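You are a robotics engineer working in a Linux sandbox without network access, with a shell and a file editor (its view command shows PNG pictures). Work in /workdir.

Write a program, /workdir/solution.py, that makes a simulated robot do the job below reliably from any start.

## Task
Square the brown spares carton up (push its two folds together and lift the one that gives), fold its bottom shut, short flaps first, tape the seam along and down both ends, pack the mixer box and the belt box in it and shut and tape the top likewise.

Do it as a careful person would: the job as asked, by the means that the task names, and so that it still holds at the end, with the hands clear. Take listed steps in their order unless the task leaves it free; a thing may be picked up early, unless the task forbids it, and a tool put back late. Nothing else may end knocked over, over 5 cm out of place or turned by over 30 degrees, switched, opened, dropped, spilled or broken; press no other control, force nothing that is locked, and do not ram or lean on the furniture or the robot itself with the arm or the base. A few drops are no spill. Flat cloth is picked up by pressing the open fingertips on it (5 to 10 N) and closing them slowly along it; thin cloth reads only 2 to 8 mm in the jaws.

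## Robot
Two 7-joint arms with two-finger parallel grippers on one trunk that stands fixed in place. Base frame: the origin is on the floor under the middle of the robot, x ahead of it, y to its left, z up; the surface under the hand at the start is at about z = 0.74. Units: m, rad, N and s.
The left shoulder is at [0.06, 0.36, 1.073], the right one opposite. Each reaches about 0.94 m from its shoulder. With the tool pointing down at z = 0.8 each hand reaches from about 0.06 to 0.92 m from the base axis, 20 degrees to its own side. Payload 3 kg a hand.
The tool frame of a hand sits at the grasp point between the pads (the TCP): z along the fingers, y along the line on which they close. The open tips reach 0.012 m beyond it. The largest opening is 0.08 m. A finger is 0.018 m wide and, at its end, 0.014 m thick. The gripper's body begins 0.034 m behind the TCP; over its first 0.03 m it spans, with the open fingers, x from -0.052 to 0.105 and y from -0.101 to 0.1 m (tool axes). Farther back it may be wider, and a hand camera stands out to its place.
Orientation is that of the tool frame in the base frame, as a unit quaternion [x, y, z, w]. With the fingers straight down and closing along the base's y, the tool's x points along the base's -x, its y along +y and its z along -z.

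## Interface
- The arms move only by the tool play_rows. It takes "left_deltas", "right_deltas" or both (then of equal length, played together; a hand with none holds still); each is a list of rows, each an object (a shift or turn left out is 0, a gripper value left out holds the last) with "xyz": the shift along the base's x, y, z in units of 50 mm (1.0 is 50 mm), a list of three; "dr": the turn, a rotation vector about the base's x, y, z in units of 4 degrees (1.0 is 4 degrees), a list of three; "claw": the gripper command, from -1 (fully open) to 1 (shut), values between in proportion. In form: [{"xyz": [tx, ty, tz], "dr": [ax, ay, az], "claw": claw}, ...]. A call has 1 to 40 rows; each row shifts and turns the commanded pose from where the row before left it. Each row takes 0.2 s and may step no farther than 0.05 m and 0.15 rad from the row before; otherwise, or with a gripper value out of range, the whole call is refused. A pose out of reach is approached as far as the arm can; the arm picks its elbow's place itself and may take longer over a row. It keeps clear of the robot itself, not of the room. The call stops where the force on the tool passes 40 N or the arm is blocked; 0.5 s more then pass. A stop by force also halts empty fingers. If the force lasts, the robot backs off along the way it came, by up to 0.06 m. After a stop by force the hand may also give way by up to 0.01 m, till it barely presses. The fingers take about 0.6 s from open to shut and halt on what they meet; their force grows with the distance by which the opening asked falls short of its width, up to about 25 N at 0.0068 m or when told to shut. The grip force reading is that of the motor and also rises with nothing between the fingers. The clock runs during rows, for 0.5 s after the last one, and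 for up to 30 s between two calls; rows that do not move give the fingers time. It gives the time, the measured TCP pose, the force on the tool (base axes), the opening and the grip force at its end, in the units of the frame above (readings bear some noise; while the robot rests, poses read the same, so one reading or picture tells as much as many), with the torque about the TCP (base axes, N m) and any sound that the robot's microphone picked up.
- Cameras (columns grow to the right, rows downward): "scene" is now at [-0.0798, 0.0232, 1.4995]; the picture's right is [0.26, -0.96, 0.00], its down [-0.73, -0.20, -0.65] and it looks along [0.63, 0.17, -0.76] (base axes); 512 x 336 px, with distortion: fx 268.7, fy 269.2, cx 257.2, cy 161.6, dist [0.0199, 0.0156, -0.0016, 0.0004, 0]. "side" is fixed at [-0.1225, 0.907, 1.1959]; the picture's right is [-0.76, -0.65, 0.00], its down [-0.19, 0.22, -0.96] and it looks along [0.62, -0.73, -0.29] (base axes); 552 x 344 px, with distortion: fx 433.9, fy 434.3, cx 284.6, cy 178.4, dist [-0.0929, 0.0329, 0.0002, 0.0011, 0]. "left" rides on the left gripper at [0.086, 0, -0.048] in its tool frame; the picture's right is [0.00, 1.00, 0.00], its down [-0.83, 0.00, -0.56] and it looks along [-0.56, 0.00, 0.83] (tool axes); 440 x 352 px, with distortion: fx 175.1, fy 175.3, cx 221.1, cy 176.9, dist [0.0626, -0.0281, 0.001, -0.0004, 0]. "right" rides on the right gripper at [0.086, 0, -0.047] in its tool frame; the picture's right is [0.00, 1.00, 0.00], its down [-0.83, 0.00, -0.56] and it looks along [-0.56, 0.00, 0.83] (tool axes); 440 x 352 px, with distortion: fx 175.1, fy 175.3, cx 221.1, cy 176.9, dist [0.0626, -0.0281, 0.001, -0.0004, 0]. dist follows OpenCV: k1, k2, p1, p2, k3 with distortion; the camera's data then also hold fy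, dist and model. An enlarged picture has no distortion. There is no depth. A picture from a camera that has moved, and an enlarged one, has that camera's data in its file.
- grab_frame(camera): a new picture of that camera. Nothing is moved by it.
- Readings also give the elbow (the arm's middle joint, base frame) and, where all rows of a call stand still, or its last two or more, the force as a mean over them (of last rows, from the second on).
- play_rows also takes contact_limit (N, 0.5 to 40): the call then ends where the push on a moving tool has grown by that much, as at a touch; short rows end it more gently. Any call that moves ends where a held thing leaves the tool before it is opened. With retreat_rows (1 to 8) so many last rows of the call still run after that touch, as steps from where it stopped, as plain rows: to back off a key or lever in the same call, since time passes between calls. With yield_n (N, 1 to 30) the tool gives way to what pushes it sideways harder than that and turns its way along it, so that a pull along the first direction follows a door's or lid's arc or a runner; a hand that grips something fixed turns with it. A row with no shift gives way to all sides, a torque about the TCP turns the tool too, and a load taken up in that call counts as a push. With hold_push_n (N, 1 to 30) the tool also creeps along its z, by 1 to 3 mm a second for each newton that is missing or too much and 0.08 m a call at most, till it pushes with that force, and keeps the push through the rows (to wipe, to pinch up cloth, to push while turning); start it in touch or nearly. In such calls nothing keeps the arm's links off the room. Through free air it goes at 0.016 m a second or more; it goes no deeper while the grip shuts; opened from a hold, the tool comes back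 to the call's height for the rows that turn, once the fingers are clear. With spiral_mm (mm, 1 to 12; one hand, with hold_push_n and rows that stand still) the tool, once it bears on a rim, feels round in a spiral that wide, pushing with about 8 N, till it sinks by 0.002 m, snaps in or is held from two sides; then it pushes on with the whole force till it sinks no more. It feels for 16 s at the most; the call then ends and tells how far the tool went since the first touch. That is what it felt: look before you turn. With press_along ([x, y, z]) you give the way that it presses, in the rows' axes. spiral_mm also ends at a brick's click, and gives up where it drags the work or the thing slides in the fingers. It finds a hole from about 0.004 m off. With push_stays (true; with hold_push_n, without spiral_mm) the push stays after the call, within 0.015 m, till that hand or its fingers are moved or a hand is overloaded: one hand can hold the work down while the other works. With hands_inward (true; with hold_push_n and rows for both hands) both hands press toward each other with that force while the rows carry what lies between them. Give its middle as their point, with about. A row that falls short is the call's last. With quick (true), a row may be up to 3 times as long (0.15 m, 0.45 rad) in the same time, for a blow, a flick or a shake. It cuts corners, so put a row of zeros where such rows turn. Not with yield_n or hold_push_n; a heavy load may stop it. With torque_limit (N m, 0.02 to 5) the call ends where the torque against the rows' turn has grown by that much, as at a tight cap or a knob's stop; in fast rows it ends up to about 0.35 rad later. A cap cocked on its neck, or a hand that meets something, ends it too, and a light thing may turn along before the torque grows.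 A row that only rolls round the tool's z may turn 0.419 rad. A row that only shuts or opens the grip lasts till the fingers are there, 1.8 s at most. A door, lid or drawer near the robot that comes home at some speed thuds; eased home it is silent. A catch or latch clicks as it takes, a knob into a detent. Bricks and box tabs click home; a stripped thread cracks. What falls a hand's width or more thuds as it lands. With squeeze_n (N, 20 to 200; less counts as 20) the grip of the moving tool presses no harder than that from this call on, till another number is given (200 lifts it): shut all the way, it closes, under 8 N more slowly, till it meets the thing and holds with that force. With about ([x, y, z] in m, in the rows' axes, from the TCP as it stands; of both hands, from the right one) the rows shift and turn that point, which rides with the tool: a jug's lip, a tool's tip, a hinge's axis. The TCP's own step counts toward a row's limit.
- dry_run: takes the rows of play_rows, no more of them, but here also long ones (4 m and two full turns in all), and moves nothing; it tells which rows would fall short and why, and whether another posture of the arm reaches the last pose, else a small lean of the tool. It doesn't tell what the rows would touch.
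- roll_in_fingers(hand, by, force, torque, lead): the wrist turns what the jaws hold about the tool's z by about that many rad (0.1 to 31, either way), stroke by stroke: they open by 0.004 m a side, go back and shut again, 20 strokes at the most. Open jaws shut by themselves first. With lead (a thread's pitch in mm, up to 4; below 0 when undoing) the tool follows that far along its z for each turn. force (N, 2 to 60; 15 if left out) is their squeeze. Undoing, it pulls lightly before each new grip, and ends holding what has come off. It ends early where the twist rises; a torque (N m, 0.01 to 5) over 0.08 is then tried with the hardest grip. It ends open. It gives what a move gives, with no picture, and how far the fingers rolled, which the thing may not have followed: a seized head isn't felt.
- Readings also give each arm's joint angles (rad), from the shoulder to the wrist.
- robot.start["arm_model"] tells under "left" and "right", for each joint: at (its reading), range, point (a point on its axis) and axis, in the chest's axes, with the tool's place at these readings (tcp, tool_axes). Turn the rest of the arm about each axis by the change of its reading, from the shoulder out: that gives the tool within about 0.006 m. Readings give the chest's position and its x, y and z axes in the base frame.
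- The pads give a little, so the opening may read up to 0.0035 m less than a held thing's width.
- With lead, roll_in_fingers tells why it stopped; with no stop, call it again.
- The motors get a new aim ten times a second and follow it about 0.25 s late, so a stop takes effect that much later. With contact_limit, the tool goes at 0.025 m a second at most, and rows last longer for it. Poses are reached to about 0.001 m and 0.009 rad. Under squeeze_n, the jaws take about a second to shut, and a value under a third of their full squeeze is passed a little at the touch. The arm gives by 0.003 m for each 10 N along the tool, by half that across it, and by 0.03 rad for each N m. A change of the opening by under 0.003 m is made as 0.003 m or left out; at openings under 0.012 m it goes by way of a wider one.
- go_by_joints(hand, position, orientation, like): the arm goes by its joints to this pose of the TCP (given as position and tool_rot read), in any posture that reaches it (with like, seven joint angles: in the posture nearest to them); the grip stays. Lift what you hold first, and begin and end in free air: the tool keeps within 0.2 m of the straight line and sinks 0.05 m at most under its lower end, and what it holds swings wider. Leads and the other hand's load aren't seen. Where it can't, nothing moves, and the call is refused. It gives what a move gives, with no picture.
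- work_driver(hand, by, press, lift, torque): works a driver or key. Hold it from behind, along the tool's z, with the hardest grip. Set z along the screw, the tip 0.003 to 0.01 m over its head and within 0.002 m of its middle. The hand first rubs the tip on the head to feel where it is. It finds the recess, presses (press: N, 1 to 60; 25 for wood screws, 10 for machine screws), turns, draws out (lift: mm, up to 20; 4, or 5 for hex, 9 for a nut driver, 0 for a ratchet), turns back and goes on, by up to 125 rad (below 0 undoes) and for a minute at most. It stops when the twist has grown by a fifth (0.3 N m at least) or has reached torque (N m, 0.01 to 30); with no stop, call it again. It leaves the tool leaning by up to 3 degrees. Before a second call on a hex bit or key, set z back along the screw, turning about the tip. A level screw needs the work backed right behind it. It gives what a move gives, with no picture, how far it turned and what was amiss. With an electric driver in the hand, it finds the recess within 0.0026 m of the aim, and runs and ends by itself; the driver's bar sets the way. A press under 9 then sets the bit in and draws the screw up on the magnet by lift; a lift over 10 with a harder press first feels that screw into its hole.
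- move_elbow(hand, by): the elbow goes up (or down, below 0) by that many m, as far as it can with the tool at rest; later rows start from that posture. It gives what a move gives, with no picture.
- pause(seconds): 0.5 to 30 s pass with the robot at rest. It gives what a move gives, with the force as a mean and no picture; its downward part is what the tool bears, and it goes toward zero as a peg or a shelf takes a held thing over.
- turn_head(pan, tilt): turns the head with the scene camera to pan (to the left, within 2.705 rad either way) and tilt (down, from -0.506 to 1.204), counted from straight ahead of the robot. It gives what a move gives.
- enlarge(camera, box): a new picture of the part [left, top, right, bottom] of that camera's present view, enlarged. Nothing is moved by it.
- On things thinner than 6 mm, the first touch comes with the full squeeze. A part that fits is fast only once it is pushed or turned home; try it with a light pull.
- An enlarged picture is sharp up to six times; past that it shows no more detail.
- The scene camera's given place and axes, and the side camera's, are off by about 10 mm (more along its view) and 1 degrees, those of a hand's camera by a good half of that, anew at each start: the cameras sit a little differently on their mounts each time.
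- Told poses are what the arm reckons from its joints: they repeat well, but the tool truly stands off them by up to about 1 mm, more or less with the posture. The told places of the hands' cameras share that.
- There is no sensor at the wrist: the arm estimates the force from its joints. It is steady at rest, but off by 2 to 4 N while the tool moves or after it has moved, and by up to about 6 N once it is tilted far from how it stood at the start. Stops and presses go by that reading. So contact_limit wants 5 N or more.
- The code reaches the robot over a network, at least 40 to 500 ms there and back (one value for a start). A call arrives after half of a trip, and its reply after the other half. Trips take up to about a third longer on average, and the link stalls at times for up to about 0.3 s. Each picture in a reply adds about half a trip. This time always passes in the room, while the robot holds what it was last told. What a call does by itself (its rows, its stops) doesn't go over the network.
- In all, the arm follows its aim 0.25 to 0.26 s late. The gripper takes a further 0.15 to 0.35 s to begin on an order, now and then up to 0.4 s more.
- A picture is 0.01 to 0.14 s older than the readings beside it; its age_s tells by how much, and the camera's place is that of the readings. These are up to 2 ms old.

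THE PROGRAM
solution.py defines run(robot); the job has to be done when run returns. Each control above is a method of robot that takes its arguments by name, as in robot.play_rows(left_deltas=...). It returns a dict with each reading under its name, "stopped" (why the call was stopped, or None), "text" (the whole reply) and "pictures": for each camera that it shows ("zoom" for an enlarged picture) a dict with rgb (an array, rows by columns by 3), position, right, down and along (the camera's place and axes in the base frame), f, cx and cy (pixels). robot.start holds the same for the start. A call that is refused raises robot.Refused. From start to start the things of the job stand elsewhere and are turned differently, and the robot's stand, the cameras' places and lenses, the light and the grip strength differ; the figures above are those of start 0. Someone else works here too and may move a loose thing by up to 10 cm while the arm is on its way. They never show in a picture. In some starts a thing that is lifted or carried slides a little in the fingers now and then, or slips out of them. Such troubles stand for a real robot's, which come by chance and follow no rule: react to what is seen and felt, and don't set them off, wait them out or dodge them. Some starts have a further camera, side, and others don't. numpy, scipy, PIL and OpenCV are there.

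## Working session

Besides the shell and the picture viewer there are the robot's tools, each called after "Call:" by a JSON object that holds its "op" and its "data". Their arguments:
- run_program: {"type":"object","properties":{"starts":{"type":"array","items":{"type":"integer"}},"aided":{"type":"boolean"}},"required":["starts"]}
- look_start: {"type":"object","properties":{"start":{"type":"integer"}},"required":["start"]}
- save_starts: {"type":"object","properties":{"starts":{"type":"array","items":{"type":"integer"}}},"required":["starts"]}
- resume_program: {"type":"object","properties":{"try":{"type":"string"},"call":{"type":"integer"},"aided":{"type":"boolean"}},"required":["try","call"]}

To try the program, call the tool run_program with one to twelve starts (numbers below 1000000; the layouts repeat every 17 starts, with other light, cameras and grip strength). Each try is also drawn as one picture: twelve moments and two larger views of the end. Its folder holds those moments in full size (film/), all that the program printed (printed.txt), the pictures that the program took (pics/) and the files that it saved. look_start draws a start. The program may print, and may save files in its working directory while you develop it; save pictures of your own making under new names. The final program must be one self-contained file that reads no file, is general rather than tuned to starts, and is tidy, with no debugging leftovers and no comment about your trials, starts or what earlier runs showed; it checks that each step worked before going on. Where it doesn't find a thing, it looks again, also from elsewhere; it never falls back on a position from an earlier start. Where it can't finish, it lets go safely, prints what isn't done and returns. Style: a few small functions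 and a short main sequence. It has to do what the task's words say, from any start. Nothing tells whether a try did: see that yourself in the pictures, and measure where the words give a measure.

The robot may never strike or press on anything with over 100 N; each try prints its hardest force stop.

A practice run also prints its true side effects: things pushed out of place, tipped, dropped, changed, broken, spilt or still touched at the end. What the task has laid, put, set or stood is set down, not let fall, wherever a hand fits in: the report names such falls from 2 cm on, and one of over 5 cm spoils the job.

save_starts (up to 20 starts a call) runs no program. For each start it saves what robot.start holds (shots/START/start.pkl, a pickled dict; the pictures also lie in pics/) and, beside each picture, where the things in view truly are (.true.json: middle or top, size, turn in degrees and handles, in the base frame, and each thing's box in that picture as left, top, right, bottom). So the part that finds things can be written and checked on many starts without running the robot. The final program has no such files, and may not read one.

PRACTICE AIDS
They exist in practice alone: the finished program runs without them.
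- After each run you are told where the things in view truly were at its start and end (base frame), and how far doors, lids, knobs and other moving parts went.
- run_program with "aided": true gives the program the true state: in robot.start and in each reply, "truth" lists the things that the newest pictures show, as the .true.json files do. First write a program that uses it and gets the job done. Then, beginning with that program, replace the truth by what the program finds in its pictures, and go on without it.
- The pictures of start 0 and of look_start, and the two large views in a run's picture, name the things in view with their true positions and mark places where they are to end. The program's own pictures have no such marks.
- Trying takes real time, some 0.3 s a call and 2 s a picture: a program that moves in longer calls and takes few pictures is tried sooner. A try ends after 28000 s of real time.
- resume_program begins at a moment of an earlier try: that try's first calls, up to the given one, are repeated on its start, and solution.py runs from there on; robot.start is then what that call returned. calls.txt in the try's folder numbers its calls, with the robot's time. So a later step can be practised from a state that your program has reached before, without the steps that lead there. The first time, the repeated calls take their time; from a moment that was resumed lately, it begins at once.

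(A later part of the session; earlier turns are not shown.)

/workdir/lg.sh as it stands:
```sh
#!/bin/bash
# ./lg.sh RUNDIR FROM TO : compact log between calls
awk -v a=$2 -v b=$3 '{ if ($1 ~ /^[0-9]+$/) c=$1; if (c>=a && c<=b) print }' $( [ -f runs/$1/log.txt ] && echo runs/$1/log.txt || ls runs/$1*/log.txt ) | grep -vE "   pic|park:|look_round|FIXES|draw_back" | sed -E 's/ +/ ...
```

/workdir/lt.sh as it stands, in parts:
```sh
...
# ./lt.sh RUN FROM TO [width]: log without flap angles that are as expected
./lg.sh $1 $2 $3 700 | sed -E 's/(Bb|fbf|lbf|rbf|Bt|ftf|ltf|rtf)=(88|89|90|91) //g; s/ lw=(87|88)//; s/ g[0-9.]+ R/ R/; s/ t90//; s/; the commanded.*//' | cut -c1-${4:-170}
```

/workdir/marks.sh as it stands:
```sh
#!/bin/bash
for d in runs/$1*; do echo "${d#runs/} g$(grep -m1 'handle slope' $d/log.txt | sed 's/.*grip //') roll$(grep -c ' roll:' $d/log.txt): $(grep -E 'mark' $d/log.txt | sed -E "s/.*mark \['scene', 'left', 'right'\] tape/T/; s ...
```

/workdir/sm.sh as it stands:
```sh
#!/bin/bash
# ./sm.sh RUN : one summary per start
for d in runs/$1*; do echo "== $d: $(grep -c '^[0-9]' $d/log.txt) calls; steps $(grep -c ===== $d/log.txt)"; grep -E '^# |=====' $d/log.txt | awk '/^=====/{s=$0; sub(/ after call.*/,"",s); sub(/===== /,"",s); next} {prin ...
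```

Call:
{"op": "run_program", "data": {"starts": [78,79,80,81,82,83,84,85], "aided": true}}

```text
start 78: the program ran to its end; ended at 845 s after 361 calls; force stops 0; side effects: none; picture: runs/084_start78/film.png
truly, at the start (base frame, m): brown spares carton middle [0.548, -0.145, 0.742], turned -88.0 degrees; mixer box middle [0.528, 0.219, 0.759], turned -85.0 degrees; brown spares carton inside top [0.503, -0.146, 0.818], turned -88.0 degrees; belt box middle [0.662, 0.083, 0.757], turned -141.0 degrees; brown spares carton back wall middle [0.552, -0.295, 0.751], turned to 178.0 degrees (shut 90.0, open 0.0); brown spares carton back bottom flap middle [0.463, -0.297, 0.751], turned to 0.0 degrees (shut 90.0, open 0.0); brown spares carton back top flap middle [0.641, -0.292, 0.751], turned to 0.0 degrees (shut 90.0, open 0.0); brown spares carton front bottom flap middle [0.459, -0.147, 0.742], turned to 0.0 degrees (shut 90.0, open 0.0); brown spares carton left wall middle [0.547, -0.11, 0.748], turned to 2.0 degrees (shut 90.0, open 0.0); brown spares carton left bottom flap middle [0.462, -0.112, 0.748], turned to 0.0 degrees (shut 90.0, open 0.0); brown spares carton front top flap middle [0.637, -0.142, 0.742], turned to 0.0 degrees (shut 90.0, open 0.0); brown spares carton left top flap middle [0.632, -0.107, 0.748], turned to 0.0 degrees (shut 90.0, open 0.0); red tape gun middle [0.636, -0.518, 0.769], turned 35.0 degrees
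truly, at the end (base frame, m): brown spares carton middle [0.588, -0.179, 0.792], turned -158.0 degrees; mixer box middle [0.558, -0.108, 0.762], turned -67.0 degrees; brown spares carton inside top [0.558, -0.109, 0.748], turned -158.0 degrees; belt box middle [0.556, -0.111, 0.798], turned -68.0 degrees; red tape gun middle [0.638, -0.514, 0.769], turned 35.0 degrees; brown spares carton front top flap middle [0.573, -0.144, 0.843], turned to 90.3 degrees (shut 90.0, open 0.0); brown spares carton right top flap middle [0.487, -0.136, 0.839], turned to 90.0 degrees (shut 90.0, open 0.0); brown spares carton back top flap middle [0.538, -0.075, 0.843], turned to 90.3 degrees (shut 90.0, open 0.0); brown spares carton back wall middle [0.523, -0.04, 0.792], turned to 92.5 degrees (shut 90.0, open 0.0); brown spares carton right wall middle [0.452, -0.152, 0.792], turned to 87.5 degrees (shut 90.0, open 0.0); brown spares carton left top flap middle [0.624, -0.083, 0.838], turned to 91.2 degrees (shut 90.0, open 0.0)
truly, parts that move: brown spares carton back wall turns from 90 (shut) to 0 (open) degrees: 178 at the start, 45 to 178 on the way, 92.5 at the end; brown spares carton back bottom flap turns from 90 (shut) to 0 (open) degrees: 0 at the start, -2.2 to 90.3 on the way, 90 at the end; brown spares carton back top flap turns from 90 (shut) to 0 (open) degrees: 0 at the start, -104.7 to 90.3 on the way, 90.3 at the end; brown spares carton front bottom flap turns from 90 (shut) to 0 (open) degrees: 0 at the start, 0 to 90.3 on the way, 90 at the end; brown spares carton left wall turns from 90 (shut) to 0 (open) degrees: 2 at the start, 2 to 135 on the way, 87.5 at the end; brown spares carton left bottom flap turns from 90 (shut) to 0 (open) degrees: 0 at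 the start, 0 to 151.1 on the way, 89.7 at the end; brown spares carton front top flap turns from 90 (shut) to 0 (open) degrees: 0 at the start, -106.1 to 90.4 on the way, 90.3 at the end; brown spares carton left top flap turns from 90 (shut) to 0 (open) degrees: 0 at the start, -3.2 to 153.8 on the way, 91.2 at the end
The carton is packed, shut and taped.

start 79: the program ran to its end; ended at 836 s after 361 calls; force stops 0; side effects: none; picture: runs/084_start79/film.png
truly, at the start (base frame, m): brown spares carton middle [0.356, -0.053, 0.742], turned -78.0 degrees; mixer box middle [0.477, 0.204, 0.759], turned 45.0 degrees; brown spares carton inside top [0.312, -0.062, 0.818], turned -78.0 degrees; belt box middle [0.535, 0.068, 0.757], turned 44.0 degrees; brown spares carton back top flap middle [0.473, -0.183, 0.751], turned to 0.0 degrees (shut 90.0, open 0.0); leaflet middle [0.876, -0.18, 0.873], turned -74.0 degrees; brown spares carton back wall middle [0.386, -0.2, 0.751], turned to 178.0 degrees (shut 90.0, open 0.0); brown spares carton front top flap middle [0.443, -0.036, 0.742], turned to 0.0 degrees (shut 90.0, open 0.0); brown spares carton left top flap middle [0.432, -0.002, 0.748], turned to 0.0 degrees (shut 90.0, open 0.0); brown spares carton left wall middle [0.349, -0.019, 0.748], turned to 2.0 degrees (shut 90.0, open 0.0); brown spares carton back bottom flap middle [0.299, -0.218, 0.751], turned to 0.0 degrees (shut 90.0, open 0.0); red tape gun middle [0.572, -0.541, 0.769], turned 19.0 degrees; brown spares carton left bottom flap middle [0.266, -0.036, 0.748], turned to 0.0 degrees (shut 90.0, open 0.0); brown spares carton front bottom flap middle [0.269, -0.071, 0.742], turned to 0.0 degrees (shut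 90.0, open 0.0); invoice binder middle [0.89, 0.33, 0.865], turned -90.0 degrees
truly, at the end (base frame, m): brown spares carton middle [0.573, -0.179, 0.792], turned -156.0 degrees; mixer box middle [0.54, -0.109, 0.762], turned 113.0 degrees; brown spares carton inside top [0.542, -0.108, 0.748], turned -156.0 degrees; belt box middle [0.54, -0.108, 0.798], turned 114.0 degrees; red tape gun middle [0.575, -0.54, 0.769], turned 19.0 degrees; brown spares carton front top flap middle [0.557, -0.144, 0.843], turned to 90.3 degrees (shut 90.0, open 0.0); brown spares carton right top flap middle [0.471, -0.138, 0.839], turned to 90.0 degrees (shut 90.0, open 0.0); brown spares carton back top flap middle [0.52, -0.076, 0.843], turned to 90.3 degrees (shut 90.0, open 0.0); brown spares carton back wall middle [0.505, -0.041, 0.792], turned to 92.6 degrees (shut 90.0, open 0.0); brown spares carton right wall middle [0.436, -0.154, 0.792], turned to 87.4 degrees (shut 90.0, open 0.0); brown spares carton left top flap middle [0.607, -0.081, 0.839], turned to 90.4 degrees (shut 90.0, open 0.0)
truly, parts that move: brown spares carton back top flap turns from 90 (shut) to 0 (open) degrees: 0 at the start, -104.9 to 90.3 on the way, 90.3 at the end; brown spares carton back wall turns from 90 (shut) to 0 (open) degrees: 178 at the start, 45 to 178 on the way, 92.6 at the end; brown spares carton front top flap turns from 90 (shut) to 0 (open) degrees: 0 at the start, -106 to 90.3 on the way, 90.3 at the end; brown spares carton left top flap turns from 90 (shut) to 0 (open) degrees: 0 at the start, -3.1 to 152.7 on the way, 90.4 at the end; brown spares carton left wall turns from 90 (shut) to 0 (open) degrees: 2 at the start, 2 to 135 on the way, 87.4 at the end; brown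 spares carton back bottom flap turns from 90 (shut) to 0 (open) degrees: 0 at the start, -2.4 to 90.3 on the way, 90 at the end; brown spares carton left bottom flap turns from 90 (shut) to 0 (open) degrees: 0 at the start, 0 to 151.3 on the way, 89.7 at the end; brown spares carton front bottom flap turns from 90 (shut) to 0 (open) degrees: 0 at the start, 0 to 90.3 on the way, 90 at the end
The carton is packed, shut and taped.

start 80: the program ran to its end; ended at 856 s after 372 calls; force stops 0; side effects: none; picture: runs/084_start80/film.png
truly, at the start (base frame, m): brown spares carton middle [0.531, -0.146, 0.742], turned -90.0 degrees; mixer box middle [0.371, 0.06, 0.759], turned 103.0 degrees; brown spares carton inside top [0.487, -0.146, 0.818], turned -90.0 degrees; belt box middle [0.551, 0.077, 0.757], turned 134.0 degrees; brown spares carton back bottom flap middle [0.441, -0.295, 0.751], turned to 0.0 degrees (shut 90.0, open 0.0); brown spares carton back wall middle [0.53, -0.296, 0.751], turned to 178.0 degrees (shut 90.0, open 0.0); brown spares carton right bottom flap middle [0.445, -0.33, 0.744], turned to -0.0 degrees (shut 90.0, open 0.0); brown spares carton right wall middle [0.53, -0.331, 0.744], turned to 2.0 degrees (shut 90.0, open 0.0); brown spares carton back top flap middle [0.619, -0.296, 0.751], turned to 0.0 degrees (shut 90.0, open 0.0); brown spares carton right top flap middle [0.615, -0.332, 0.744], turned to -0.0 degrees (shut 90.0, open 0.0); red tape gun middle [0.584, -0.531, 0.769], turned 6.0 degrees; brown spares carton front bottom flap middle [0.443, -0.145, 0.742], turned to 0.0 degrees (shut 90.0, open 0.0); invoice binder middle [0.89, 0.33, 0.865], turned -90.0 degrees; brown spares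 carton left bottom flap middle [0.447, -0.11, 0.748], turned to 0.0 degrees (shut 90.0, open 0.0); brown spares carton left wall middle [0.532, -0.111, 0.748], turned to 2.0 degrees (shut 90.0, open 0.0); brown spares carton front top flap middle [0.62, -0.147, 0.742], turned to 0.0 degrees (shut 90.0, open 0.0)
truly, at the end (base frame, m): brown spares carton middle [0.581, -0.177, 0.792], turned -157.0 degrees; mixer box middle [0.547, -0.106, 0.762], turned 113.0 degrees; brown spares carton inside top [0.551, -0.106, 0.748], turned -157.0 degrees; belt box middle [0.548, -0.107, 0.798], turned 113.0 degrees; red tape gun middle [0.585, -0.53, 0.769], turned 7.0 degrees; brown spares carton front top flap middle [0.566, -0.142, 0.843], turned to 90.2 degrees (shut 90.0, open 0.0); brown spares carton right top flap middle [0.479, -0.135, 0.839], turned to 90.0 degrees (shut 90.0, open 0.0); brown spares carton back top flap middle [0.53, -0.073, 0.843], turned to 90.3 degrees (shut 90.0, open 0.0); brown spares carton back wall middle [0.515, -0.038, 0.792], turned to 92.5 degrees (shut 90.0, open 0.0); brown spares carton right wall middle [0.445, -0.151, 0.792], turned to 87.5 degrees (shut 90.0, open 0.0); brown spares carton left top flap middle [0.616, -0.08, 0.839], turned to 90.1 degrees (shut 90.0, open 0.0)
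truly, parts that move: brown spares carton back bottom flap turns from 90 (shut) to 0 (open) degrees: 0 at the start, -2.4 to 90.3 on the way, 90 at the end; brown spares carton back wall turns from 90 (shut) to 0 (open) degrees: 178 at the start, 45 to 178 on the way, 92.5 at the end; brown spares carton right bottom flap turns from 90 (shut) to 0 (open) degrees: -0 at the start, -0 to 152.8 on the way, 89.7 at the end; brown spares carton right wall turns from 90 (shut) to 0 (open) degrees: 2 at the start, 2 to 135 on the way, 87.5 at the end; brown spares carton back top flap turns from 90 (shut) to 0 (open) degrees: 0 at the start, -105 to 90.3 on the way, 90.3 at the end; brown spares carton right top flap turns from 90 (shut) to 0 (open) degrees: -0 at the start, -0 to 151.7 on the way, 90 at the end; brown spares carton front bottom flap turns from 90 (shut) to 0 (open) degrees: 0 at the start, 0 to 90.3 on the way, 90 at the end; brown spares carton left bottom flap turns from 90 (shut) to 0 (open) degrees: 0 at the start, 0 to 152.4 on the way, 89.7 at the end
The carton is packed, shut and taped.

start 81: the program ran to its end; ended at 935 s after 368 calls; force stops 0; side effects: none; picture: runs/084_start81/film.png
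truly, at the start (base frame, m): brown spares carton middle [0.599, -0.154, 0.742], turned -80.0 degrees; mixer box middle [0.665, 0.068, 0.759], turned -23.0 degrees; brown spares carton inside top [0.555, -0.162, 0.818], turned -80.0 degrees; belt box middle [0.795, -0.121, 0.757], turned -169.0 degrees; brown spares carton back bottom flap middle [0.537, -0.317, 0.751], turned to 0.0 degrees (shut 90.0, open 0.0); brown spares carton right bottom flap middle [0.547, -0.351, 0.744], turned to -0.0 degrees (shut 90.0, open 0.0); brown spares carton back wall middle [0.624, -0.302, 0.751], turned to 178.0 degrees (shut 90.0, open 0.0); brown spares carton front bottom flap middle [0.511, -0.169, 0.742], turned to 0.0 degrees (shut 90.0, open 0.0); brown spares carton left bottom flap middle [0.509, -0.134, 0.748], turned to 0.0 degrees (shut 90.0, open 0.0); brown spares carton right wall middle [0.63, -0.337, 0.744], turned to 2.0 degrees (shut 90.0, open 0.0); brown spares carton left wall middle [0.593, -0.12, 0.748], turned to 2.0 degrees (shut 90.0, open 0.0); brown spares carton left top flap middle [0.677, -0.105, 0.748], turned to 0.0 degrees (shut 90.0, open 0.0); brown spares carton back top flap middle [0.712, -0.287, 0.751], turned to 0.0 degrees (shut 90.0, open 0.0); brown spares carton right top flap middle [0.714, -0.322, 0.744], turned to -0.0 degrees (shut 90.0, open 0.0); brown spares carton front top flap middle [0.687, -0.139, 0.742], turned to 0.0 degrees (shut 90.0, open 0.0); red tape gun middle [0.692, -0.549, 0.769], turned 9.0 degrees
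truly, at the end (base frame, m): brown spares carton middle [0.589, -0.18, 0.792], turned -158.0 degrees; mixer box middle [0.558, -0.11, 0.762], turned -68.0 degrees; brown spares carton inside top [0.56, -0.109, 0.748], turned -158.0 degrees; belt box middle [0.559, -0.11, 0.798], turned -67.0 degrees; brown spares carton front top flap middle [0.574, -0.145, 0.843], turned to 90.3 degrees (shut 90.0, open 0.0); brown spares carton right top flap middle [0.488, -0.137, 0.839], turned to 90.0 degrees (shut 90.0, open 0.0); red tape gun middle [0.694, -0.548, 0.769], turned 10.0 degrees; brown spares carton back top flap middle [0.539, -0.076, 0.843], turned to 90.3 degrees (shut 90.0, open 0.0); brown spares carton back wall middle [0.525, -0.04, 0.792], turned to 92.5 degrees (shut 90.0, open 0.0); brown spares carton right wall middle [0.453, -0.153, 0.792], turned to 87.5 degrees (shut 90.0, open 0.0); brown spares carton left top flap middle [0.626, -0.084, 0.839], turned to 90.5 degrees (shut 90.0, open 0.0)
truly, parts that move: brown spares carton back bottom flap turns from 90 (shut) to 0 (open) degrees: 0 at the start, -2.3 to 90.3 on the way, 90 at the end; brown spares carton right bottom flap turns from 90 (shut) to 0 (open) degrees: -0 at the start, -0 to 154.5 on the way, 89.7 at the end; brown spares carton back wall turns from 90 (shut) to 0 (open) degrees: 178 at the start, 45 to 178 on the way, 92.5 at the end; brown spares carton front bottom flap turns from 90 (shut) to 0 (open) degrees: 0 at the start, 0 to 90.3 on the way, 90 at the end; brown spares carton left bottom flap turns from 90 (shut) to 0 (open) degrees: 0 at the start, 0 to 150.2 on the way, 89.7 at the end; brown spares carton right wall turns from 90 (shut) to 0 (open) degrees: 2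 at the start, 2 to 135 on the way, 87.5 at the end; brown spares carton left wall turns from 90 (shut) to 0 (open) degrees: 2 at the start, 2 to 135 on the way, 87.5 at the end; brown spares carton left top flap turns from 90 (shut) to 0 (open) degrees: 0 at the start, -3.3 to 152.4 on the way, 90.5 at the end
The carton is packed, shut and taped.

start 82: the program ran to its end; ended at 71 s after 49 calls; force stops 0; side effects: none; picture: runs/084_start82/film.png
truly, at the start (base frame, m): brown spares carton middle [0.374, -0.119, 0.742], turned -94.0 degrees; mixer box middle [0.304, 0.115, 0.759], turned -85.0 degrees; brown spares carton inside top [0.33, -0.116, 0.818], turned -94.0 degrees; belt box middle [0.557, 0.059, 0.757], turned 164.0 degrees; brown spares carton back top flap middle [0.453, -0.275, 0.751], turned to 0.0 degrees (shut 90.0, open 0.0); red tape gun middle [0.486, -0.48, 0.769], turned 23.0 degrees; brown spares carton back wall middle [0.365, -0.269, 0.751], turned to 178.0 degrees (shut 90.0, open 0.0); brown spares carton front top flap middle [0.463, -0.125, 0.742], turned to 0.0 degrees (shut 90.0, open 0.0); brown spares carton back bottom flap middle [0.276, -0.263, 0.751], turned to 0.0 degrees (shut 90.0, open 0.0); brown spares carton left top flap middle [0.462, -0.09, 0.748], turned to 0.0 degrees (shut 90.0, open 0.0); brown spares carton left wall middle [0.377, -0.084, 0.748], turned to 2.0 degrees (shut 90.0, open 0.0); brown spares carton front bottom flap middle [0.286, -0.114, 0.742], turned to 0.0 degrees (shut 90.0, open 0.0); brown spares carton left bottom flap middle [0.292, -0.079, 0.748], turned to 0.0 degrees (shut 90.0, open 0.0); leaflet middle [0.845, -0.136, 0.873], turned -87.0 degrees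; invoice binder middle [0.89, 0.33, 0.865], turned -90.0 degrees
truly, at the end (base frame, m): brown spares carton middle [0.374, -0.119, 0.742], turned -94.0 degrees; mixer box middle [0.304, 0.115, 0.759], turned -85.0 degrees; brown spares carton inside top [0.33, -0.116, 0.818], turned -94.0 degrees; belt box middle [0.557, 0.059, 0.757], turned 164.0 degrees; red tape gun middle [0.486, -0.48, 0.769], turned 23.0 degrees; brown spares carton back top flap middle [0.453, -0.275, 0.751], turned to 0.0 degrees (shut 90.0, open 0.0); brown spares carton right wall middle [0.362, -0.304, 0.744], turned to 2.0 degrees (shut 90.0, open 0.0); brown spares carton back wall middle [0.365, -0.269, 0.751], turned to 178.0 degrees (shut 90.0, open 0.0); brown spares carton back bottom flap middle [0.276, -0.263, 0.751], turned to 0.0 degrees (shut 90.0, open 0.0)
truly, parts that move: brown spares carton back top flap turns from 90 (shut) to 0 (open) degrees: 0 at the start, 0 to 0 on the way, 0 at the end; brown spares carton back wall turns from 90 (shut) to 0 (open) degrees: 178 at the start, 178 to 178 on the way, 178 at the end; brown spares carton front top flap turns from 90 (shut) to 0 (open) degrees: 0 at the start, 0 to 0 on the way, 0 at the end; brown spares carton back bottom flap turns from 90 (shut) to 0 (open) degrees: 0 at the start, 0 to 0 on the way, 0 at the end; brown spares carton left top flap turns from 90 (shut) to 0 (open) degrees: 0 at the start, 0 to 0 on the way, 0 at the end; brown spares carton left wall turns from 90 (shut) to 0 (open) degrees: 2 at the start, 2 to 2 on the way, 2 at the end; brown spares carton front bottom flap turns from 90 (shut) to 0 (open) degrees: 0 at the start, 0 to 0 on the way, 0 at the end; brown spares carton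 left bottom flap turns from 90 (shut) to 0 (open) degrees: 0 at the start, 0 to 0 on the way, 0 at the end
Trouble: a pose was out of reach
Cut short: a pose was out of reach
Trouble: a pose was out of reach
Cut short: a pose was out of reach
Trouble: a pose was out of reach
Cut short: a pose was out of reach
Not done (a pose was out of reach): square the carton up; stand it bottom up; fold the bottom's short flaps; fold the bottom's long flaps; tape the bottom; lay it on its end; stand it upright; spread the long flaps; pack the mixer box; pack the belt box; fold the top's short flaps; fold the top's long flaps; tape the top.

start 83: the program ran to its end; ended at 915 s after 359 calls; force stops 0; side effects: none; picture: runs/084_start83/film.png
truly, at the start (base frame, m): brown spares carton middle [0.655, -0.071, 0.742], turned -115.0 degrees; mixer box middle [0.491, 0.149, 0.759], turned -90.0 degrees; brown spares carton inside top [0.615, -0.052, 0.818], turned -115.0 degrees; belt box middle [0.634, 0.227, 0.757], turned 101.0 degrees; brown spares carton back bottom flap middle [0.511, -0.169, 0.751], turned to 0.0 degrees (shut 90.0, open 0.0); brown spares carton right bottom flap middle [0.499, -0.202, 0.744], turned to -0.0 degrees (shut 90.0, open 0.0); brown spares carton back wall middle [0.591, -0.207, 0.751], turned to 178.0 degrees (shut 90.0, open 0.0); brown spares carton left bottom flap middle [0.593, -0.003, 0.748], turned to 0.0 degrees (shut 90.0, open 0.0); brown spares carton back top flap middle [0.671, -0.245, 0.751], turned to 0.0 degrees (shut 90.0, open 0.0); brown spares carton front bottom flap middle [0.575, -0.033, 0.742], turned to 0.0 degrees (shut 90.0, open 0.0); brown spares carton left wall middle [0.67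, -0.04, 0.748], turned to 2.0 degrees (shut 90.0, open 0.0); red tape gun middle [0.579, -0.526, 0.769], turned 26.0 degrees; brown spares carton front top flap middle [0.735, -0.109, 0.742], turned to 0.0 degrees (shut 90.0, open 0.0)
truly, at the end (base frame, m): brown spares carton middle [0.59, -0.179, 0.792], turned -157.0 degrees; mixer box middle [0.558, -0.109, 0.762], turned -67.0 degrees; brown spares carton inside top [0.56, -0.109, 0.748], turned -157.0 degrees; belt box middle [0.559, -0.108, 0.798], turned 113.0 degrees; red tape gun middle [0.58, -0.525, 0.769], turned 25.0 degrees; brown spares carton front top flap middle [0.575, -0.144, 0.843], turned to 90.3 degrees (shut 90.0, open 0.0); brown spares carton right top flap middle [0.488, -0.137, 0.839], turned to 90.0 degrees (shut 90.0, open 0.0); brown spares carton back top flap middle [0.539, -0.076, 0.843], turned to 90.3 degrees (shut 90.0, open 0.0); brown spares carton back wall middle [0.524, -0.041, 0.792], turned to 92.5 degrees (shut 90.0, open 0.0); brown spares carton right wall middle [0.454, -0.154, 0.792], turned to 87.5 degrees (shut 90.0, open 0.0); brown spares carton left top flap middle [0.625, -0.083, 0.839], turned to 90.8 degrees (shut 90.0, open 0.0)
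truly, parts that move: brown spares carton back bottom flap turns from 90 (shut) to 0 (open) degrees: 0 at the start, -2.3 to 90.3 on the way, 90 at the end; brown spares carton right bottom flap turns from 90 (shut) to 0 (open) degrees: -0 at the start, -0 to 151.2 on the way, 89.7 at the end; brown spares carton back wall turns from 90 (shut) to 0 (open) degrees: 178 at the start, 45 to 178 on the way, 92.5 at the end; brown spares carton left bottom flap turns from 90 (shut) to 0 (open) degrees: 0 at the start, 0 to 152.1 on the way, 89.7 at the end; brown spares carton back top flap turns from 90 (shut) to 0 (open) degrees: 0 at the start, -104.8 to 90.3 on the way, 90.3 at the end; brown spares carton front bottom flap turns from 90 (shut) to 0 (open) degrees: 0 at the start, 0 to 90.3 on the way, 90 at the end; brown spares carton left wall turns from 90 (shut) to 0 (open) degrees: 2 at the start, 2 to 135 on the way, 87.5 at the end; brown spares carton front top flap turns from 90 (shut) to 0 (open) degrees: 0 at the start, -105.7 to 90.4 on the way, 90.3 at the end
The carton is packed, shut and taped.

start 84: the program ran to its end; ended at 1063 s after 462 calls; force stops 1, the hardest at 40 N; side effects: none; picture: runs/084_start84/film.png
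truly, at the start (base frame, m): brown spares carton middle [0.428, -0.118, 0.742], turned -111.0 degrees; mixer box middle [0.328, 0.16, 0.759], turned -162.0 degrees; brown spares carton inside top [0.387, -0.102, 0.818], turned -111.0 degrees; belt box middle [0.546, 0.086, 0.757], turned -157.0 degrees; brown spares carton back top flap middle [0.458, -0.29, 0.751], turned to 0.0 degrees (shut 90.0, open 0.0); brown spares carton back wall middle [0.375, -0.258, 0.751], turned to 178.0 degrees (shut 90.0, open 0.0); brown spares carton front top flap middle [0.511, -0.15, 0.742], turned to 0.0 degrees (shut 90.0, open 0.0); red tape gun middle [0.407, -0.505, 0.769], turned 22.0 degrees; brown spares carton left top flap middle [0.52, -0.115, 0.748], turned to 0.0 degrees (shut 90.0, open 0.0); brown spares carton back bottom flap middle [0.292, -0.227, 0.751], turned to 0.0 degrees (shut 90.0, open 0.0); brown spares carton left wall middle [0.441, -0.085, 0.748], turned to 2.0 degrees (shut 90.0, open 0.0); brown spares carton right bottom flap middle [0.283, -0.261, 0.744], turned to -0.0 degrees (shut 90.0, open 0.0); brown spares carton left bottom flap middle [0.361, -0.055, 0.748], turned to 0.0 degrees (shut 90.0, open 0.0); brown spares carton front bottom flap middle [0.345, -0.086, 0.742], turned to 0.0 degrees (shut 90.0, open 0.0); invoice binder middle [0.84, 0.33, 0.865], turned -90.0 degrees; leaflet middle [0.844, -0.114, 0.873], turned -89.0 degrees
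truly, at the end (base frame, m): brown spares carton middle [0.589, -0.181, 0.792], turned -157.0 degrees; mixer box middle [0.555, -0.11, 0.762], turned 113.0 degrees; brown spares carton inside top [0.559, -0.11, 0.748], turned -157.0 degrees; belt box middle [0.555, -0.111, 0.798], turned -67.0 degrees; red tape gun middle [0.407, -0.501, 0.769], turned 22.0 degrees; brown spares carton front top flap middle [0.574, -0.145, 0.843], turned to 90.3 degrees (shut 90.0, open 0.0); brown spares carton right top flap middle [0.487, -0.139, 0.839], turned to 90.2 degrees (shut 90.0, open 0.0); brown spares carton back top flap middle [0.538, -0.077, 0.843], turned to 90.3 degrees (shut 90.0, open 0.0); brown spares carton back wall middle [0.523, -0.042, 0.792], turned to 92.5 degrees (shut 90.0, open 0.0); brown spares carton right wall middle [0.453, -0.155, 0.792], turned to 87.5 degrees (shut 90.0, open 0.0); invoice binder middle [0.84, 0.33, 0.865], turned -90.0 degrees; brown spares carton left top flap middle [0.624, -0.084, 0.839], turned to 90.8 degrees (shut 90.0, open 0.0)
truly, parts that move: brown spares carton back top flap turns from 90 (shut) to 0 (open) degrees: 0 at the start, -105.6 to 90.3 on the way, 90.3 at the end; brown spares carton back wall turns from 90 (shut) to 0 (open) degrees: 178 at the start, 45 to 178 on the way, 92.5 at the end; brown spares carton front top flap turns from 90 (shut) to 0 (open) degrees: 0 at the start, -106.3 to 90.4 on the way, 90.3 at the end; brown spares carton left top flap turns from 90 (shut) to 0 (open) degrees: 0 at the start, -2.6 to 153.1 on the way, 90.8 at the end; brown spares carton back bottom flap turns from 90 (shut) to 0 (open) degrees: 0 at the start, -2.3 to 90.3 on the way, 90 at the end; brown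 spares carton left wall turns from 90 (shut) to 0 (open) degrees: 2 at the start, 2 to 135 on the way, 87.5 at the end; brown spares carton right bottom flap turns from 90 (shut) to 0 (open) degrees: -0 at the start, -0 to 153.1 on the way, 89.7 at the end; brown spares carton left bottom flap turns from 90 (shut) to 0 (open) degrees: 0 at the start, 0 to 153.1 on the way, 89.7 at the end
Trouble: stopped in row 3 (right hand): the force on the tool passed its limit at 40 N (the readings are from after the stop); the commanded pose is now the measured one
Trouble: stopped in row 4 (left hand): the held thing left the tool; the commanded pose is now the measured one
Trouble: the gun has slid in the fingers
Cut short: stopped in row 23 (right hand): the held thing left the tool; the commanded pose is now the measured one
The carton is packed, shut and taped.

start 85: the program ran to its end; ended at 884 s after 371 calls; force stops 0; side effects: none; picture: runs/084_start85/film.png
truly, at the start (base frame, m): brown spares carton middle [0.586, -0.001, 0.742], turned -15.0 degrees; mixer box middle [0.657, 0.243, 0.759], turned -178.0 degrees; brown spares carton inside top [0.575, -0.044, 0.818], turned -15.0 degrees; belt box middle [0.441, 0.292, 0.757], turned 155.0 degrees; red tape gun middle [0.54, -0.276, 0.769], turned 8.0 degrees; brown spares carton front bottom flap middle [0.564, -0.087, 0.742], turned to 0.0 degrees (shut 90.0, open 0.0); brown spares carton left bottom flap middle [0.531, -0.074, 0.748], turned to 0.0 degrees (shut 90.0, open 0.0); brown spares carton back bottom flap middle [0.708, -0.126, 0.751], turned to 0.0 degrees (shut 90.0, open 0.0); brown spares carton left top flap middle [0.574, 0.09, 0.748], turned to 0.0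 degrees (shut 90.0, open 0.0); brown spares carton right bottom flap middle [0.743, -0.131, 0.744], turned to -0.0 degrees (shut 90.0, open 0.0); brown spares carton front top flap middle [0.609, 0.085, 0.742], turned to 0.0 degrees (shut 90.0, open 0.0); brown spares carton left wall middle [0.553, 0.008, 0.748], turned to 2.0 degrees (shut 90.0, open 0.0); brown spares carton back wall middle [0.731, -0.04, 0.751], turned to 178.0 degrees (shut 90.0, open 0.0); brown spares carton back top flap middle [0.754, 0.046, 0.751], turned to 0.0 degrees (shut 90.0, open 0.0)
truly, at the end (base frame, m): brown spares carton middle [0.586, -0.128, 0.792], turned -158.0 degrees; mixer box middle [0.554, -0.056, 0.762], turned 112.0 degrees; brown spares carton inside top [0.557, -0.057, 0.748], turned -158.0 degrees; belt box middle [0.554, -0.056, 0.798], turned 112.0 degrees; brown spares carton back top flap middle [0.537, -0.024, 0.843], turned to 90.3 degrees (shut 90.0, open 0.0); red tape gun middle [0.537, -0.283, 0.769], turned 12.0 degrees; brown spares carton back wall middle [0.522, 0.012, 0.792], turned to 92.5 degrees (shut 90.0, open 0.0); brown spares carton left top flap middle [0.623, -0.032, 0.839], turned to 90.8 degrees (shut 90.0, open 0.0); brown spares carton right top flap middle [0.485, -0.085, 0.839], turned to 90.0 degrees (shut 90.0, open 0.0); brown spares carton front top flap middle [0.572, -0.093, 0.843], turned to 90.3 degrees (shut 90.0, open 0.0); brown spares carton left wall middle [0.658, -0.016, 0.792], turned to 87.5 degrees (shut 90.0, open 0.0); brown spares carton back bottom flap middle [0.537, -0.024, 0.742], turned to 90.0 degrees (shut 90.0, open 0.0)
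truly, parts that move: brown spares carton front bottom flap turns from 90 (shut) to 0 (open) degrees: 0 at the start, 0 to 90.3 on the way, 90 at the end; brown spares carton left bottom flap turns from 90 (shut) to 0 (open) degrees: 0 at the start, 0 to 151.4 on the way, 89.7 at the end; brown spares carton back bottom flap turns from 90 (shut) to 0 (open) degrees: 0 at the start, -2.1 to 90.3 on the way, 90 at the end; brown spares carton left top flap turns from 90 (shut) to 0 (open) degrees: 0 at the start, -2.6 to 153.1 on the way, 90.8 at the end; brown spares carton right bottom flap turns from 90 (shut) to 0 (open) degrees: -0 at the start, -0 to 154.1 on the way, 89.7 at the end; brown spares carton front top flap turns from 90 (shut) to 0 (open) degrees: 0 at the start, -106.9 to 90.3 on the way, 90.3 at the end; brown spares carton left wall turns from 90 (shut) to 0 (open) degrees: 2 at the start, 2 to 135 on the way, 87.5 at the end; brown spares carton back wall turns from 90 (shut) to 0 (open) degrees: 178 at the start, 45 to 178 on the way, 92.5 at the end
The carton is packed, shut and taped.
```

```bash
cd /workdir; R=$(ls runs | tail -1 | cut -c1-3); ./sm.sh $R 8 | cut -c1-150; ./marks.sh $R; grep -oh " e[lr]0\.[0-9]*" runs/$R*/log.txt | sort | uniq -c
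```

```text
== runs/084_start78: 361 calls; steps 13
  [tape the top] # 361 The carton is packed, shut and taped.
== runs/084_start79: 361 calls; steps 13
  [tape the top] # 361 The carton is packed, shut and taped.
== runs/084_start80: 372 calls; steps 13
  [tape the top] # 372 The carton is packed, shut and taped.
== runs/084_start81: 368 calls; steps 13
  [tape the top] # 368 The carton is packed, shut and taped.
== runs/084_start82: 49 calls; steps 0
  [] # 11 Trouble: a pose was out of reach
  [] # 13 Cut short: a pose was out of reach
  [] # 25 Trouble: a pose was out of reach
  [] # 27 Cut short: a pose was out of reach
  [] # 39 Trouble: a pose was out of reach
  [] # 41 Cut short: a pose was out of reach
  [] # 49 Not done (a pose was out of reach): square the carton up; stand it bottom up; fold the bottom's short flaps; fold the bottom's long flaps; t
== runs/084_start83: 359 calls; steps 13
  [tape the top] # 359 The carton is packed, shut and taped.
== runs/084_start84: 462 calls; steps 13
  [] # 52 Trouble: stopped in row 3 (right hand): the force on the tool passed its limit at 40 N (the readings are from after the stop); the commanded
  [pack the belt box] # 307 Trouble: stopped in row 4 (left hand): the held thing left the tool; the commanded pose is now the measured one
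  [tape the top] # 389 Trouble: the gun has slid in the fingers
  [tape the top] # 438 Cut short: stopped in row 23 (right hand): the held thing left the tool; the commanded pose is now the measured one
  [tape the top] # 462 The carton is packed, shut and taped.
== runs/084_start85: 371 calls; steps 13
  [tape the top] # 371 The carton is packed, shut and taped.
084_start78 g24 roll8: T 1.0 N 1.0 F 1.0 teal 0.19 purple 0.41 T 1.0 N 1.0 F 1.0 
084_start79 g28 roll8: T 1.0 N 1.0 F 1.0 teal 0.1 purple 0.39 T 1.0 N 1.0 F 1.0 
084_start80 g28 roll8: T 1.0 N 1.0 F 1.0 teal 0.17 purple 0.42 T 1.0 N 1.0 F 1.0 
084_start81 g38 roll8: T 1.0 N 1.0 F 1.0 teal 0.17 purple 0.39 T 1.0 N 1.0 F 1.0 
084_start82 g roll0: 
084_start83 g35 roll8: T 1.0 N 1.0 F 1.0 teal 0.14 purple 0.38 T 1.0 N 1.0 F 1.0 
084_start84 g23 roll8: T 1.0 N 1.0 F 1.0 teal 0.13 purple 0.0 purple 0.36 T 1.0 N 1.0 F 1.0 
084_start85 g39 roll8: T 1.0 N 1.0 F 1.0 teal 0.18 purple 0.41 T 1.0 N 1.0 F 1.0 
      1  el0.22
      3  el0.23
      7  el0.24
      5  el0.25
     12  er0.06
      3  er0.09
      6  er0.25
```

```bash
cd /workdir; grep -vE "   pic" runs/084_start82/log.txt | sed -E 's/ +/ /g; s/ hand out of reach, approached as far as the arm can//; s/lw=2.*t0//' | cut -c1-300 | head -14; ./lg.sh 084_start84 25 70 200 | sed 's/lw=2.*t0//'; grep -h -B1 " e[lr]0\.2[0-3]" runs/084*/log.txt | sed -E 's/ +/ /g' | cut -c1-130
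```

```text
1 park:191 t2 L[0.5 0.24 1.092] F[ 0 1 -1] g80.0 R[ 0.499 -0.44 1.093] F[1 0 0] g80.0 | [0.374, -0.119, 0.742] y-94 t0 
2 park:196 go_by_joints t3 [ 0.34 -0.29 -0.07 2.33 -0.02 1.1 0.28] | [0.374, -0.119, 0.742] y-94 t0 
3 park:196 go_by_joints t4 [-0.2 -0.32 0.02 2.36 0.01 1.1 -0.18] | [0.374, -0.119, 0.742] y-94 t0 
4 look:447 turn_head t6 | [0.374, -0.119, 0.742] y-94 t0 
8 look_round:457 t10 L[ 0.349 -0.074 1.022] F[ 0 1 -1] g80.0 R[ 0.35 -0.333 1.022] F[0 0 1] g80.0 |  
11 look_round:457 t13 L[ 0.279 -0.054 0.973] F[1 0 0] g80.0 R[ 0.286 -0.351 0.977] F[0 0 2] g80.0 er0.06 |  right: row 11 (row 11: joint 2, 4 at its end (1 is at the shoulder); short by 0.008 m and 0.105 rad)
# 11 Trouble: a pose was out of reach
12 release:162 t14 L[ 0.279 -0.053 0.972] F[1 1 1] g75.0 er0.06 |  
13 withdraw:187 t16 L[ 0.279 -0.053 1.04 ] F[0 0 0] g75.0 er0.06 |  left: row 4 (row 4: the arm would meet the other arm; short by 0.012 m and 0.0 rad)
# 13 Cut short: a pose was out of reach
14 release:162 t17 R[ 0.285 -0.351 0.977] F[0 1 2] g75.0 er0.06 |  
15 withdraw:187 t18 R[ 0.286 -0.352 1.06 ] F[ 0 -1 0] g75.0 er0.09 |  
16 park:191 t22 L[0.5 0.24 1.092] F[0 0 0] g75.0 R[ 0.5 -0.441 1.092] F[0 0 1] g75.0 er0.25 | [0.374, -0.119, 0.742] y-94 t0 
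17 park:196 go_by_joints t23 er0.25 [ 0.39 -0.3 -0.12 2.33 -0.04 1.1 0.3 ] | [0.374, -0.119, 0.742] y-94 t0 
 fit mixer box s OK [.332 .163] 17.3 [] (227, 1.0, .0, -1547, .7) err(-4.6 -2.1 -.7)
27 pick:540 t28 L[.331 .163 .841] F[0 -1 0] g80.0 |  
 fit mixer box l OK [.329 .161] -162.6 [] (155, 1.0, .0, -2355, .71) err(-1.5 -1.1 -.6)
29 pick:542 t32 L[.328 .161 .771] F[0 0 1] g80.0 |  
30 grip:156 t34 L[.328 .161 .771] F[-1 -2 2] g49.2 |  
31 carry:553 t39 L[.34 .24 .811] F[-1 0 0] g49.1 |  
32 set_down:167 t42 L[.339 .24 .771] F[-1 0 1] g49.1 |  STOP in row 2 (left hand): the force on the tool changed by as much as was asked; the commanded p 
33 release:162 t43 L[.339 .24 .771] F[-1 -1 1] g80.0 |  
 fit belt box s OK [.551 .087] 23.0 [] (173, 1.0, .0, 881, .58) err(-4.7 .6 .0)
39 pick:540 t57 L[.551 .088 .839] F[-1 0 0] g80.0 |  
 fit belt box l OK [.546 .087] 22.9 [] (92, 1.0, .0, -1750, .52) err(-.2 -.9 -.1)
41 pick:542 t61 L[.546 .088 .766] F[0 -1 1] g80.0 |  
42 grip:156 t63 L[.546 .088 .765] F[-1 -1 0] g53.9 |  
43 carry:553 t68 L[.56 .241 .805] F[0 0 -1] g53.9 |  
44 set_down:167 t71 L[.56 .242 .765] F[0 0 0] g53.9 |  STOP in row 2 (left hand): the force on the tool changed by as much as was asked; the commanded p 
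45 release:162 t72 L[.56 .242 .765] F[0 0 0] g79.9 |  
48 drag_flat:580 t83 L[.446 -.074 .812] F[-1 -1 2] g60.0 R[.358 -.297 .812] F[0 0 0] g60.0 |  
 fit flat carton s OK [.403 -.186] -110.9 [] (295, .98, .0, 26958, .5) err(-2.4 .8 .1)
50 drag_flat:582 t84 L[.446 -.074 .77 ] F[1 -1 1] g60.0 R[.359 -.297 .77 ] F[2 1 2] g60.0 |  
51 drag_flat:583 t86 L[.446 -.073 .762] F[-2 2 12] g59.8 R[.359 -.297 .764] F[0 -1 20] g60.0 |  
52 drag_flat:584 t87 L[.451 -.071 .763] F[0 0 2] g60.0 R[.366 -.296 .764] F[1 -1 4] g60.1 |  STOP in row 3 (right hand): the force on the tool passed its limit at 40 N
# 52 Trouble: stopped in row 3 (right hand): the force on the tool passed its limit at 40 N (the readings are from after the stop); the commanded pose is now the measured one
53 release:162 t88 L[.451 -.071 .763] F[0 0 2] g74.9 |  
54 withdraw:187 t92 L[.451 -.07 1.06 ] F[0 -2 1] g75.0 | lw=2 [.435, -.116, .743] y-111 t1 
55 release:162 t93 R[.367 -.296 .764] F[0 0 1] g74.9 | lw=2 [.435, -.116, .743] y-111 t1 
56 withdraw:187 t96 R[.366 -.297 1.06 ] F[1 -1 0] g75.0 |  
 fit flat carton lrlrs OK [.408 -.184] 68.7 [] (1255, .89, .0, 126037, .6) err(-1.6 -1.3 -.3)
 fit flat carton lrlrs OK [.409 -.184] -111.2 [] (1413, .99, .0, 126688, .68) err(-2.4 -.5 -.2)
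 fit flat carton s OK [.409 -.184] -111.1 [] (410, .98, .0, 55438, .69) err(-2.3 -.4 -.1)
301 shunt:693 t695 L[ 0.411 -0.033 0.837] F[-7 5 1] g80.1 R[ 0.572 -0.191 0.838] F[ 8 -4 -1] g80.1 | Bb=90 Bt=48 fbf=90 ftf=47 lbf
302 shunt:694 t700 L[ 0.428 -0.093 0.838] F[-6 0 -2] g80.1 R[ 0.651 -0.129 0.838] F[ 9 0 -2] g80.1 el0.23 | Bb=90 Bt=48 fbf=90 ftf
303 shunt:695 t701 L[ 0.41 -0.083 0.838] F[ 1 0 -1] g79.8 R[ 0.67 -0.137 0.838] F[0 0 0] g79.6 el0.22 | Bb=90 Bt=47 fbf=90 ftf=47 
--
312 shunt:694 t718 L[ 0.438 -0.091 0.837] F[-8 -3 -2] g80.0 R[ 0.659 -0.13 0.838] F[ 8 2 -2] g80.0 el0.24 | Bb=90 Bt=49 fbf=90 ftf
313 shunt:695 t720 L[ 0.42 -0.081 0.838] F[ 1 -1 0] g79.7 R[ 0.678 -0.139 0.837] F[0 2 0] g79.7 el0.23 | Bb=90 Bt=47 fbf=90 ftf=47
--
369 shunt:694 t849 L[ 0.444 -0.09 0.837] F[-11 -3 -2] g80.0 R[ 0.665 -0.13 0.839] F[11 1 -3] g80.0 el0.24 | Bb=90 Bt=47 fbf=90 ftf
370 shunt:695 t851 L[ 0.427 -0.079 0.838] F[ 0 -1 0] g79.8 R[ 0.683 -0.14 0.838] F[ 1 0 -1] g79.9 el0.23 | Bb=90 Bt=47 fbf=90 ftf=
```

```bash
cd /workdir && ./lg.sh 084_start84 70 92 170 | sed 's/lw=2//'; for d in runs/084_start* runs/073_start*; do grep -E "drag_flat" $d/log.txt | sed -n '3,4p' | sed -E 's/ +/ /g; s/\[ /[/g; s/lw=2//; s/drag_flat:[0-9]* t[0-9]*//; s/g[0-9.]+//g' | cut -c1-140 | sed "s/^/${d#*start} /"; done; ls runs/084_start84/pics | grep png | sed -n 14,20p
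```

```text
 fit flat carton lrlrs OK [.408 -.184] 68.7 [] (1255, .89, .0, 126037, .6) err(-1.6 -1.3 -.3)
 fit flat carton lrlrs OK [.409 -.184] -111.2 [] (1413, .99, .0, 126688, .68) err(-2.4 -.5 -.2)
 fit flat carton s OK [.409 -.184] -111.1 [] (410, .98, .0, 55438, .69) err(-2.3 -.4 -.1)
 fit tape gun s OK [.325 -.552] 21.4 [] (161, 1.0, .0, 5323, .3) err(-.9 3.3 -.6)
 fit mixer box s OK [.343 .244] 89.6 [] (348, 1.0, .0, 4021, .79) err(3.4 -3.3 -.4)
 fit belt box s OK [.566 .245] 89.7 [] (252, 1.0, .0, 3100, .76) err(-2.9 5.2 -.3)
 fit belt box s OK [.566 .245] 89.7 [] (261, 1.0, .0, 3438, .76) err(-2.9 4.8 -.3)
 fit mixer box s OK [.343 .244] 89.6 [] (342, 1.0, .0, 4077, .78) err(3.4 -3.3 -.4)
82 drag_flat:580 t127 L[.452 -.072 .812] F[0 -1 0] g60.0 R[.365 -.296 .811] F[0 0 1] g60.0 |  [.435, -.116, .742] y-111 t0 
 fit flat carton s OK [.409 -.184] -111.0 [] (288, .98, .0, 25685, .49) err(-2.6 -.2 -.0)
84 drag_flat:582 t129 L[.452 -.071 .77 ] F[1 -1 0] g60.0 R[.364 -.296 .769] F[0 -1 0] g60.0 |  [.435, -.116, .742] y-111 t0 
85 drag_flat:583 t130 L[.452 -.071 .762] F[-1 2 10] g60.2 R[.365 -.296 .764] F[-4 -3 19] g59.8 |  [.435, -.116, .742] y-111 t0 
86 drag_flat:584 t135 L[.55 -.011 .762] F[-3 -1 10] g60.3 R[.549 -.251 .764] F[-9 -5 16] g59.5 |  [.548, -.059, .742] y-90 t0 
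87 drag_flat:585 t136 L[.55 -.01 .852] F[0 -1 0] g60.0 R[.55 -.251 .852] F[0 1 -2] g60.0 |  [.548, -.059, .742] y-90 t0 
78 41  L[0.546 -0.099 0.763] F[-1 3 9]  R[0.553 -0.339 0.764] F[-3 -2 15]  |  [0.548, -0.145, 0.742] y-88 t0 
78 42  L[0.55 -0.011 0.762] F[0 -2 7]  R[0.55 -0.251 0.765] F[2 -7 12]  |  [0.551, -0.058, 0.742] y-90 t0 
79 41  L[0.346 -0.009 0.762] F[-2 5 10]  R[0.395 -0.243 0.764] F[-5 -3 18]  |  [0.356, -0.053, 0.742] y-78 t0 
79 42  L[0.548 -0.011 0.762] F[-4 3 7]  R[0.55 -0.249 0.764] F[-6 -2 14]  |  [0.54, -0.055, 0.742] y-90 t0 
80 51  L[0.53 -0.099 0.762] F[-2 1 9]  R[0.53 -0.339 0.765] F[-6 0 15]  |  [0.531, -0.146, 0.742] y-90 t0 
80 52  L[0.55 -0.012 0.762] F[-1 -5 7]  R[0.552 -0.252 0.764] F[-2 -7 14]  |  [0.552, -0.06, 0.742] y-90 t0 
81 53  L[0.591 -0.109 0.763] F[-2 1 7]  R[0.632 -0.345 0.764] F[-4 0 14]  |  [0.599, -0.154, 0.743] y-80 t0 
81 54  L[0.552 -0.013 0.762] F[0 -4 7]  R[0.553 -0.252 0.765] F[3 -6 14]  |  [0.555, -0.06, 0.742] y-90 t0 
83 42  L[0.677 -0.03 0.762] F[0 1 6]  R[0.573 -0.247 0.764] F[-6 -2 16]  |  [0.655, -0.071, 0.742] y-115 t0 
83 43  L[0.553 -0.011 0.762] F[4 3 9]  R[0.554 -0.249 0.764] F[5 -1 13]  |  [0.555, -0.055, 0.742] y-90 t0 
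84 51  L[0.446 -0.073 0.762] F[-2 2 12]  R[0.359 -0.297 0.764] F[0 -1 20]  |  [0.428, -0.118, 0.742] y-111 t0 
84 52  L[0.451 -0.071 0.763] F[0 0 2]  R[0.366 -0.296 0.764] F[1 -1 4]  |  [0.435, -0.116, 0.742] y-111 t0 STOP in row 3 (right hand): the forc
85 52  L[0.542 0.009 0.762] F[-3 1 10]  R[0.774 -0.049 0.765] F[-4 -1 12]  |  [0.587, -0.002, 0.742] y-15 t0 
85 53  L[0.55 0.146 0.761] F[1 -3 10]  R[0.553 -0.093 0.765] F[6 -1 14]  |  [0.555, 0.096, 0.742] y-90 t0 
68 50  L[0.544 0.009 0.762] F[-1 1 10]  R[0.776 -0.049 0.764] F[-5 0 13]  |  [0.587, -0.002, 0.742] y-15 t0 
68 51  L[0.552 0.146 0.762] F[1 -3 8]  R[0.555 -0.093 0.765] F[8 1 12]  |  [0.556, 0.094, 0.742] y-87 t0 
69 29  L[0.585 0.01 0.762] F[-1 0 9]  R[0.585 -0.229 0.764] F[-5 -1 15]  |  [0.585, -0.035, 0.742] y-90 t0 
69 30  L[0.553 -0.008 0.762] F[2 1 8]  R[0.553 -0.247 0.764] F[4 3 12]  |  [0.554, -0.053, 0.742] y-90 t0 
70 40  L[0.641 0.054 0.762] F[-3 2 10]  R[0.67 -0.185 0.765] F[-5 -2 14]  |  [0.646, 0.01, 0.742] y-83 t0 
70 41  L[0.552 0.054 0.762] F[6 -1 8]  R[0.554 -0.188 0.765] F[7 -2 12]  |  [0.558, 0.009, 0.742] y-90 t0 
71 50  L[0.587 -0.087 0.763] F[-3 3 11]  R[0.507 -0.315 0.765] F[-6 -3 18]  |  [0.571, -0.13, 0.742] y-109 t0 
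71 51  L[0.551 -0.012 0.762] F[1 -2 8]  R[0.551 -0.253 0.765] F[-2 -10 15]  |  [0.549, -0.059, 0.742] y-90 t0 
72 39  L[0.584 -0.091 0.763] F[-1 3 9]  R[0.661 -0.319 0.764] F[-5 0 13]  |  [0.598, -0.133, 0.742] y-72 t0 
72 40  L[0.551 -0.011 0.763] F[2 -1 9]  R[0.553 -0.251 0.764] F[6 -6 14]  |  [0.553, -0.057, 0.742] y-90 t0 
73 39  L[0.655 -0.062 0.762] F[-2 2 8]  R[0.728 -0.29 0.764] F[-4 0 14]  |  [0.67, -0.103, 0.742] y-73 t0 
73 40  L[0.552 -0.012 0.762] F[3 -2 6]  R[0.554 -0.251 0.764] F[5 -4 14]  |  [0.561, -0.057, 0.742] y-90 t0 
74 40  L[0.583 -0.09 0.762] F[-3 0 7]  R[0.585 -0.33 0.764] F[-3 -1 14]  |  [0.585, -0.135, 0.743] y-90 t0 
74 41  L[0.55 -0.012 0.763] F[1 -6 8]  R[0.552 -0.251 0.764] F[3 -6 14]  |  [0.552, -0.057, 0.743] y-90 t1 
75 48  L[0.518 -0.074 0.762] F[-2 2 9]  R[0.59 -0.303 0.764] F[-2 -1 10]  |  [0.531, -0.117, 0.742] y-73 t0 
75 49  L[0.549 -0.012 0.762] F[-1 -1 5]  R[0.553 -0.252 0.764] F[2 -8 11]  |  [0.55, -0.057, 0.742] y-89 t0 
76 30  L[0.633 0.079 0.761] F[-4 2 8]  R[0.724 -0.144 0.765] F[-2 -1 14]  |  [0.65, 0.036, 0.742] y-68 t0 
76 31  L[0.552 0.005 0.762] F[3 4 8]  R[0.554 -0.235 0.765] F[5 3 15]  |  [0.56, -0.04, 0.742] y-91 t0 
77 50  L[0.418 -0.023 0.762] F[-2 3 12]  R[0.462 -0.26 0.765] F[-4 -3 15]  |  [0.428, -0.067, 0.742] y-80 t0 
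77 51  L[0.549 -0.011 0.762] F[-6 0 10]  R[0.55 -0.25 0.765] F[-5 -2 15]  |  [0.547, -0.055, 0.742] y-91 t0 
021_zoom.png
022_zoom.png
023_zoom.png
024_zoom.png
025_zoom.png
026_zoom.png
027_zoom.png
```

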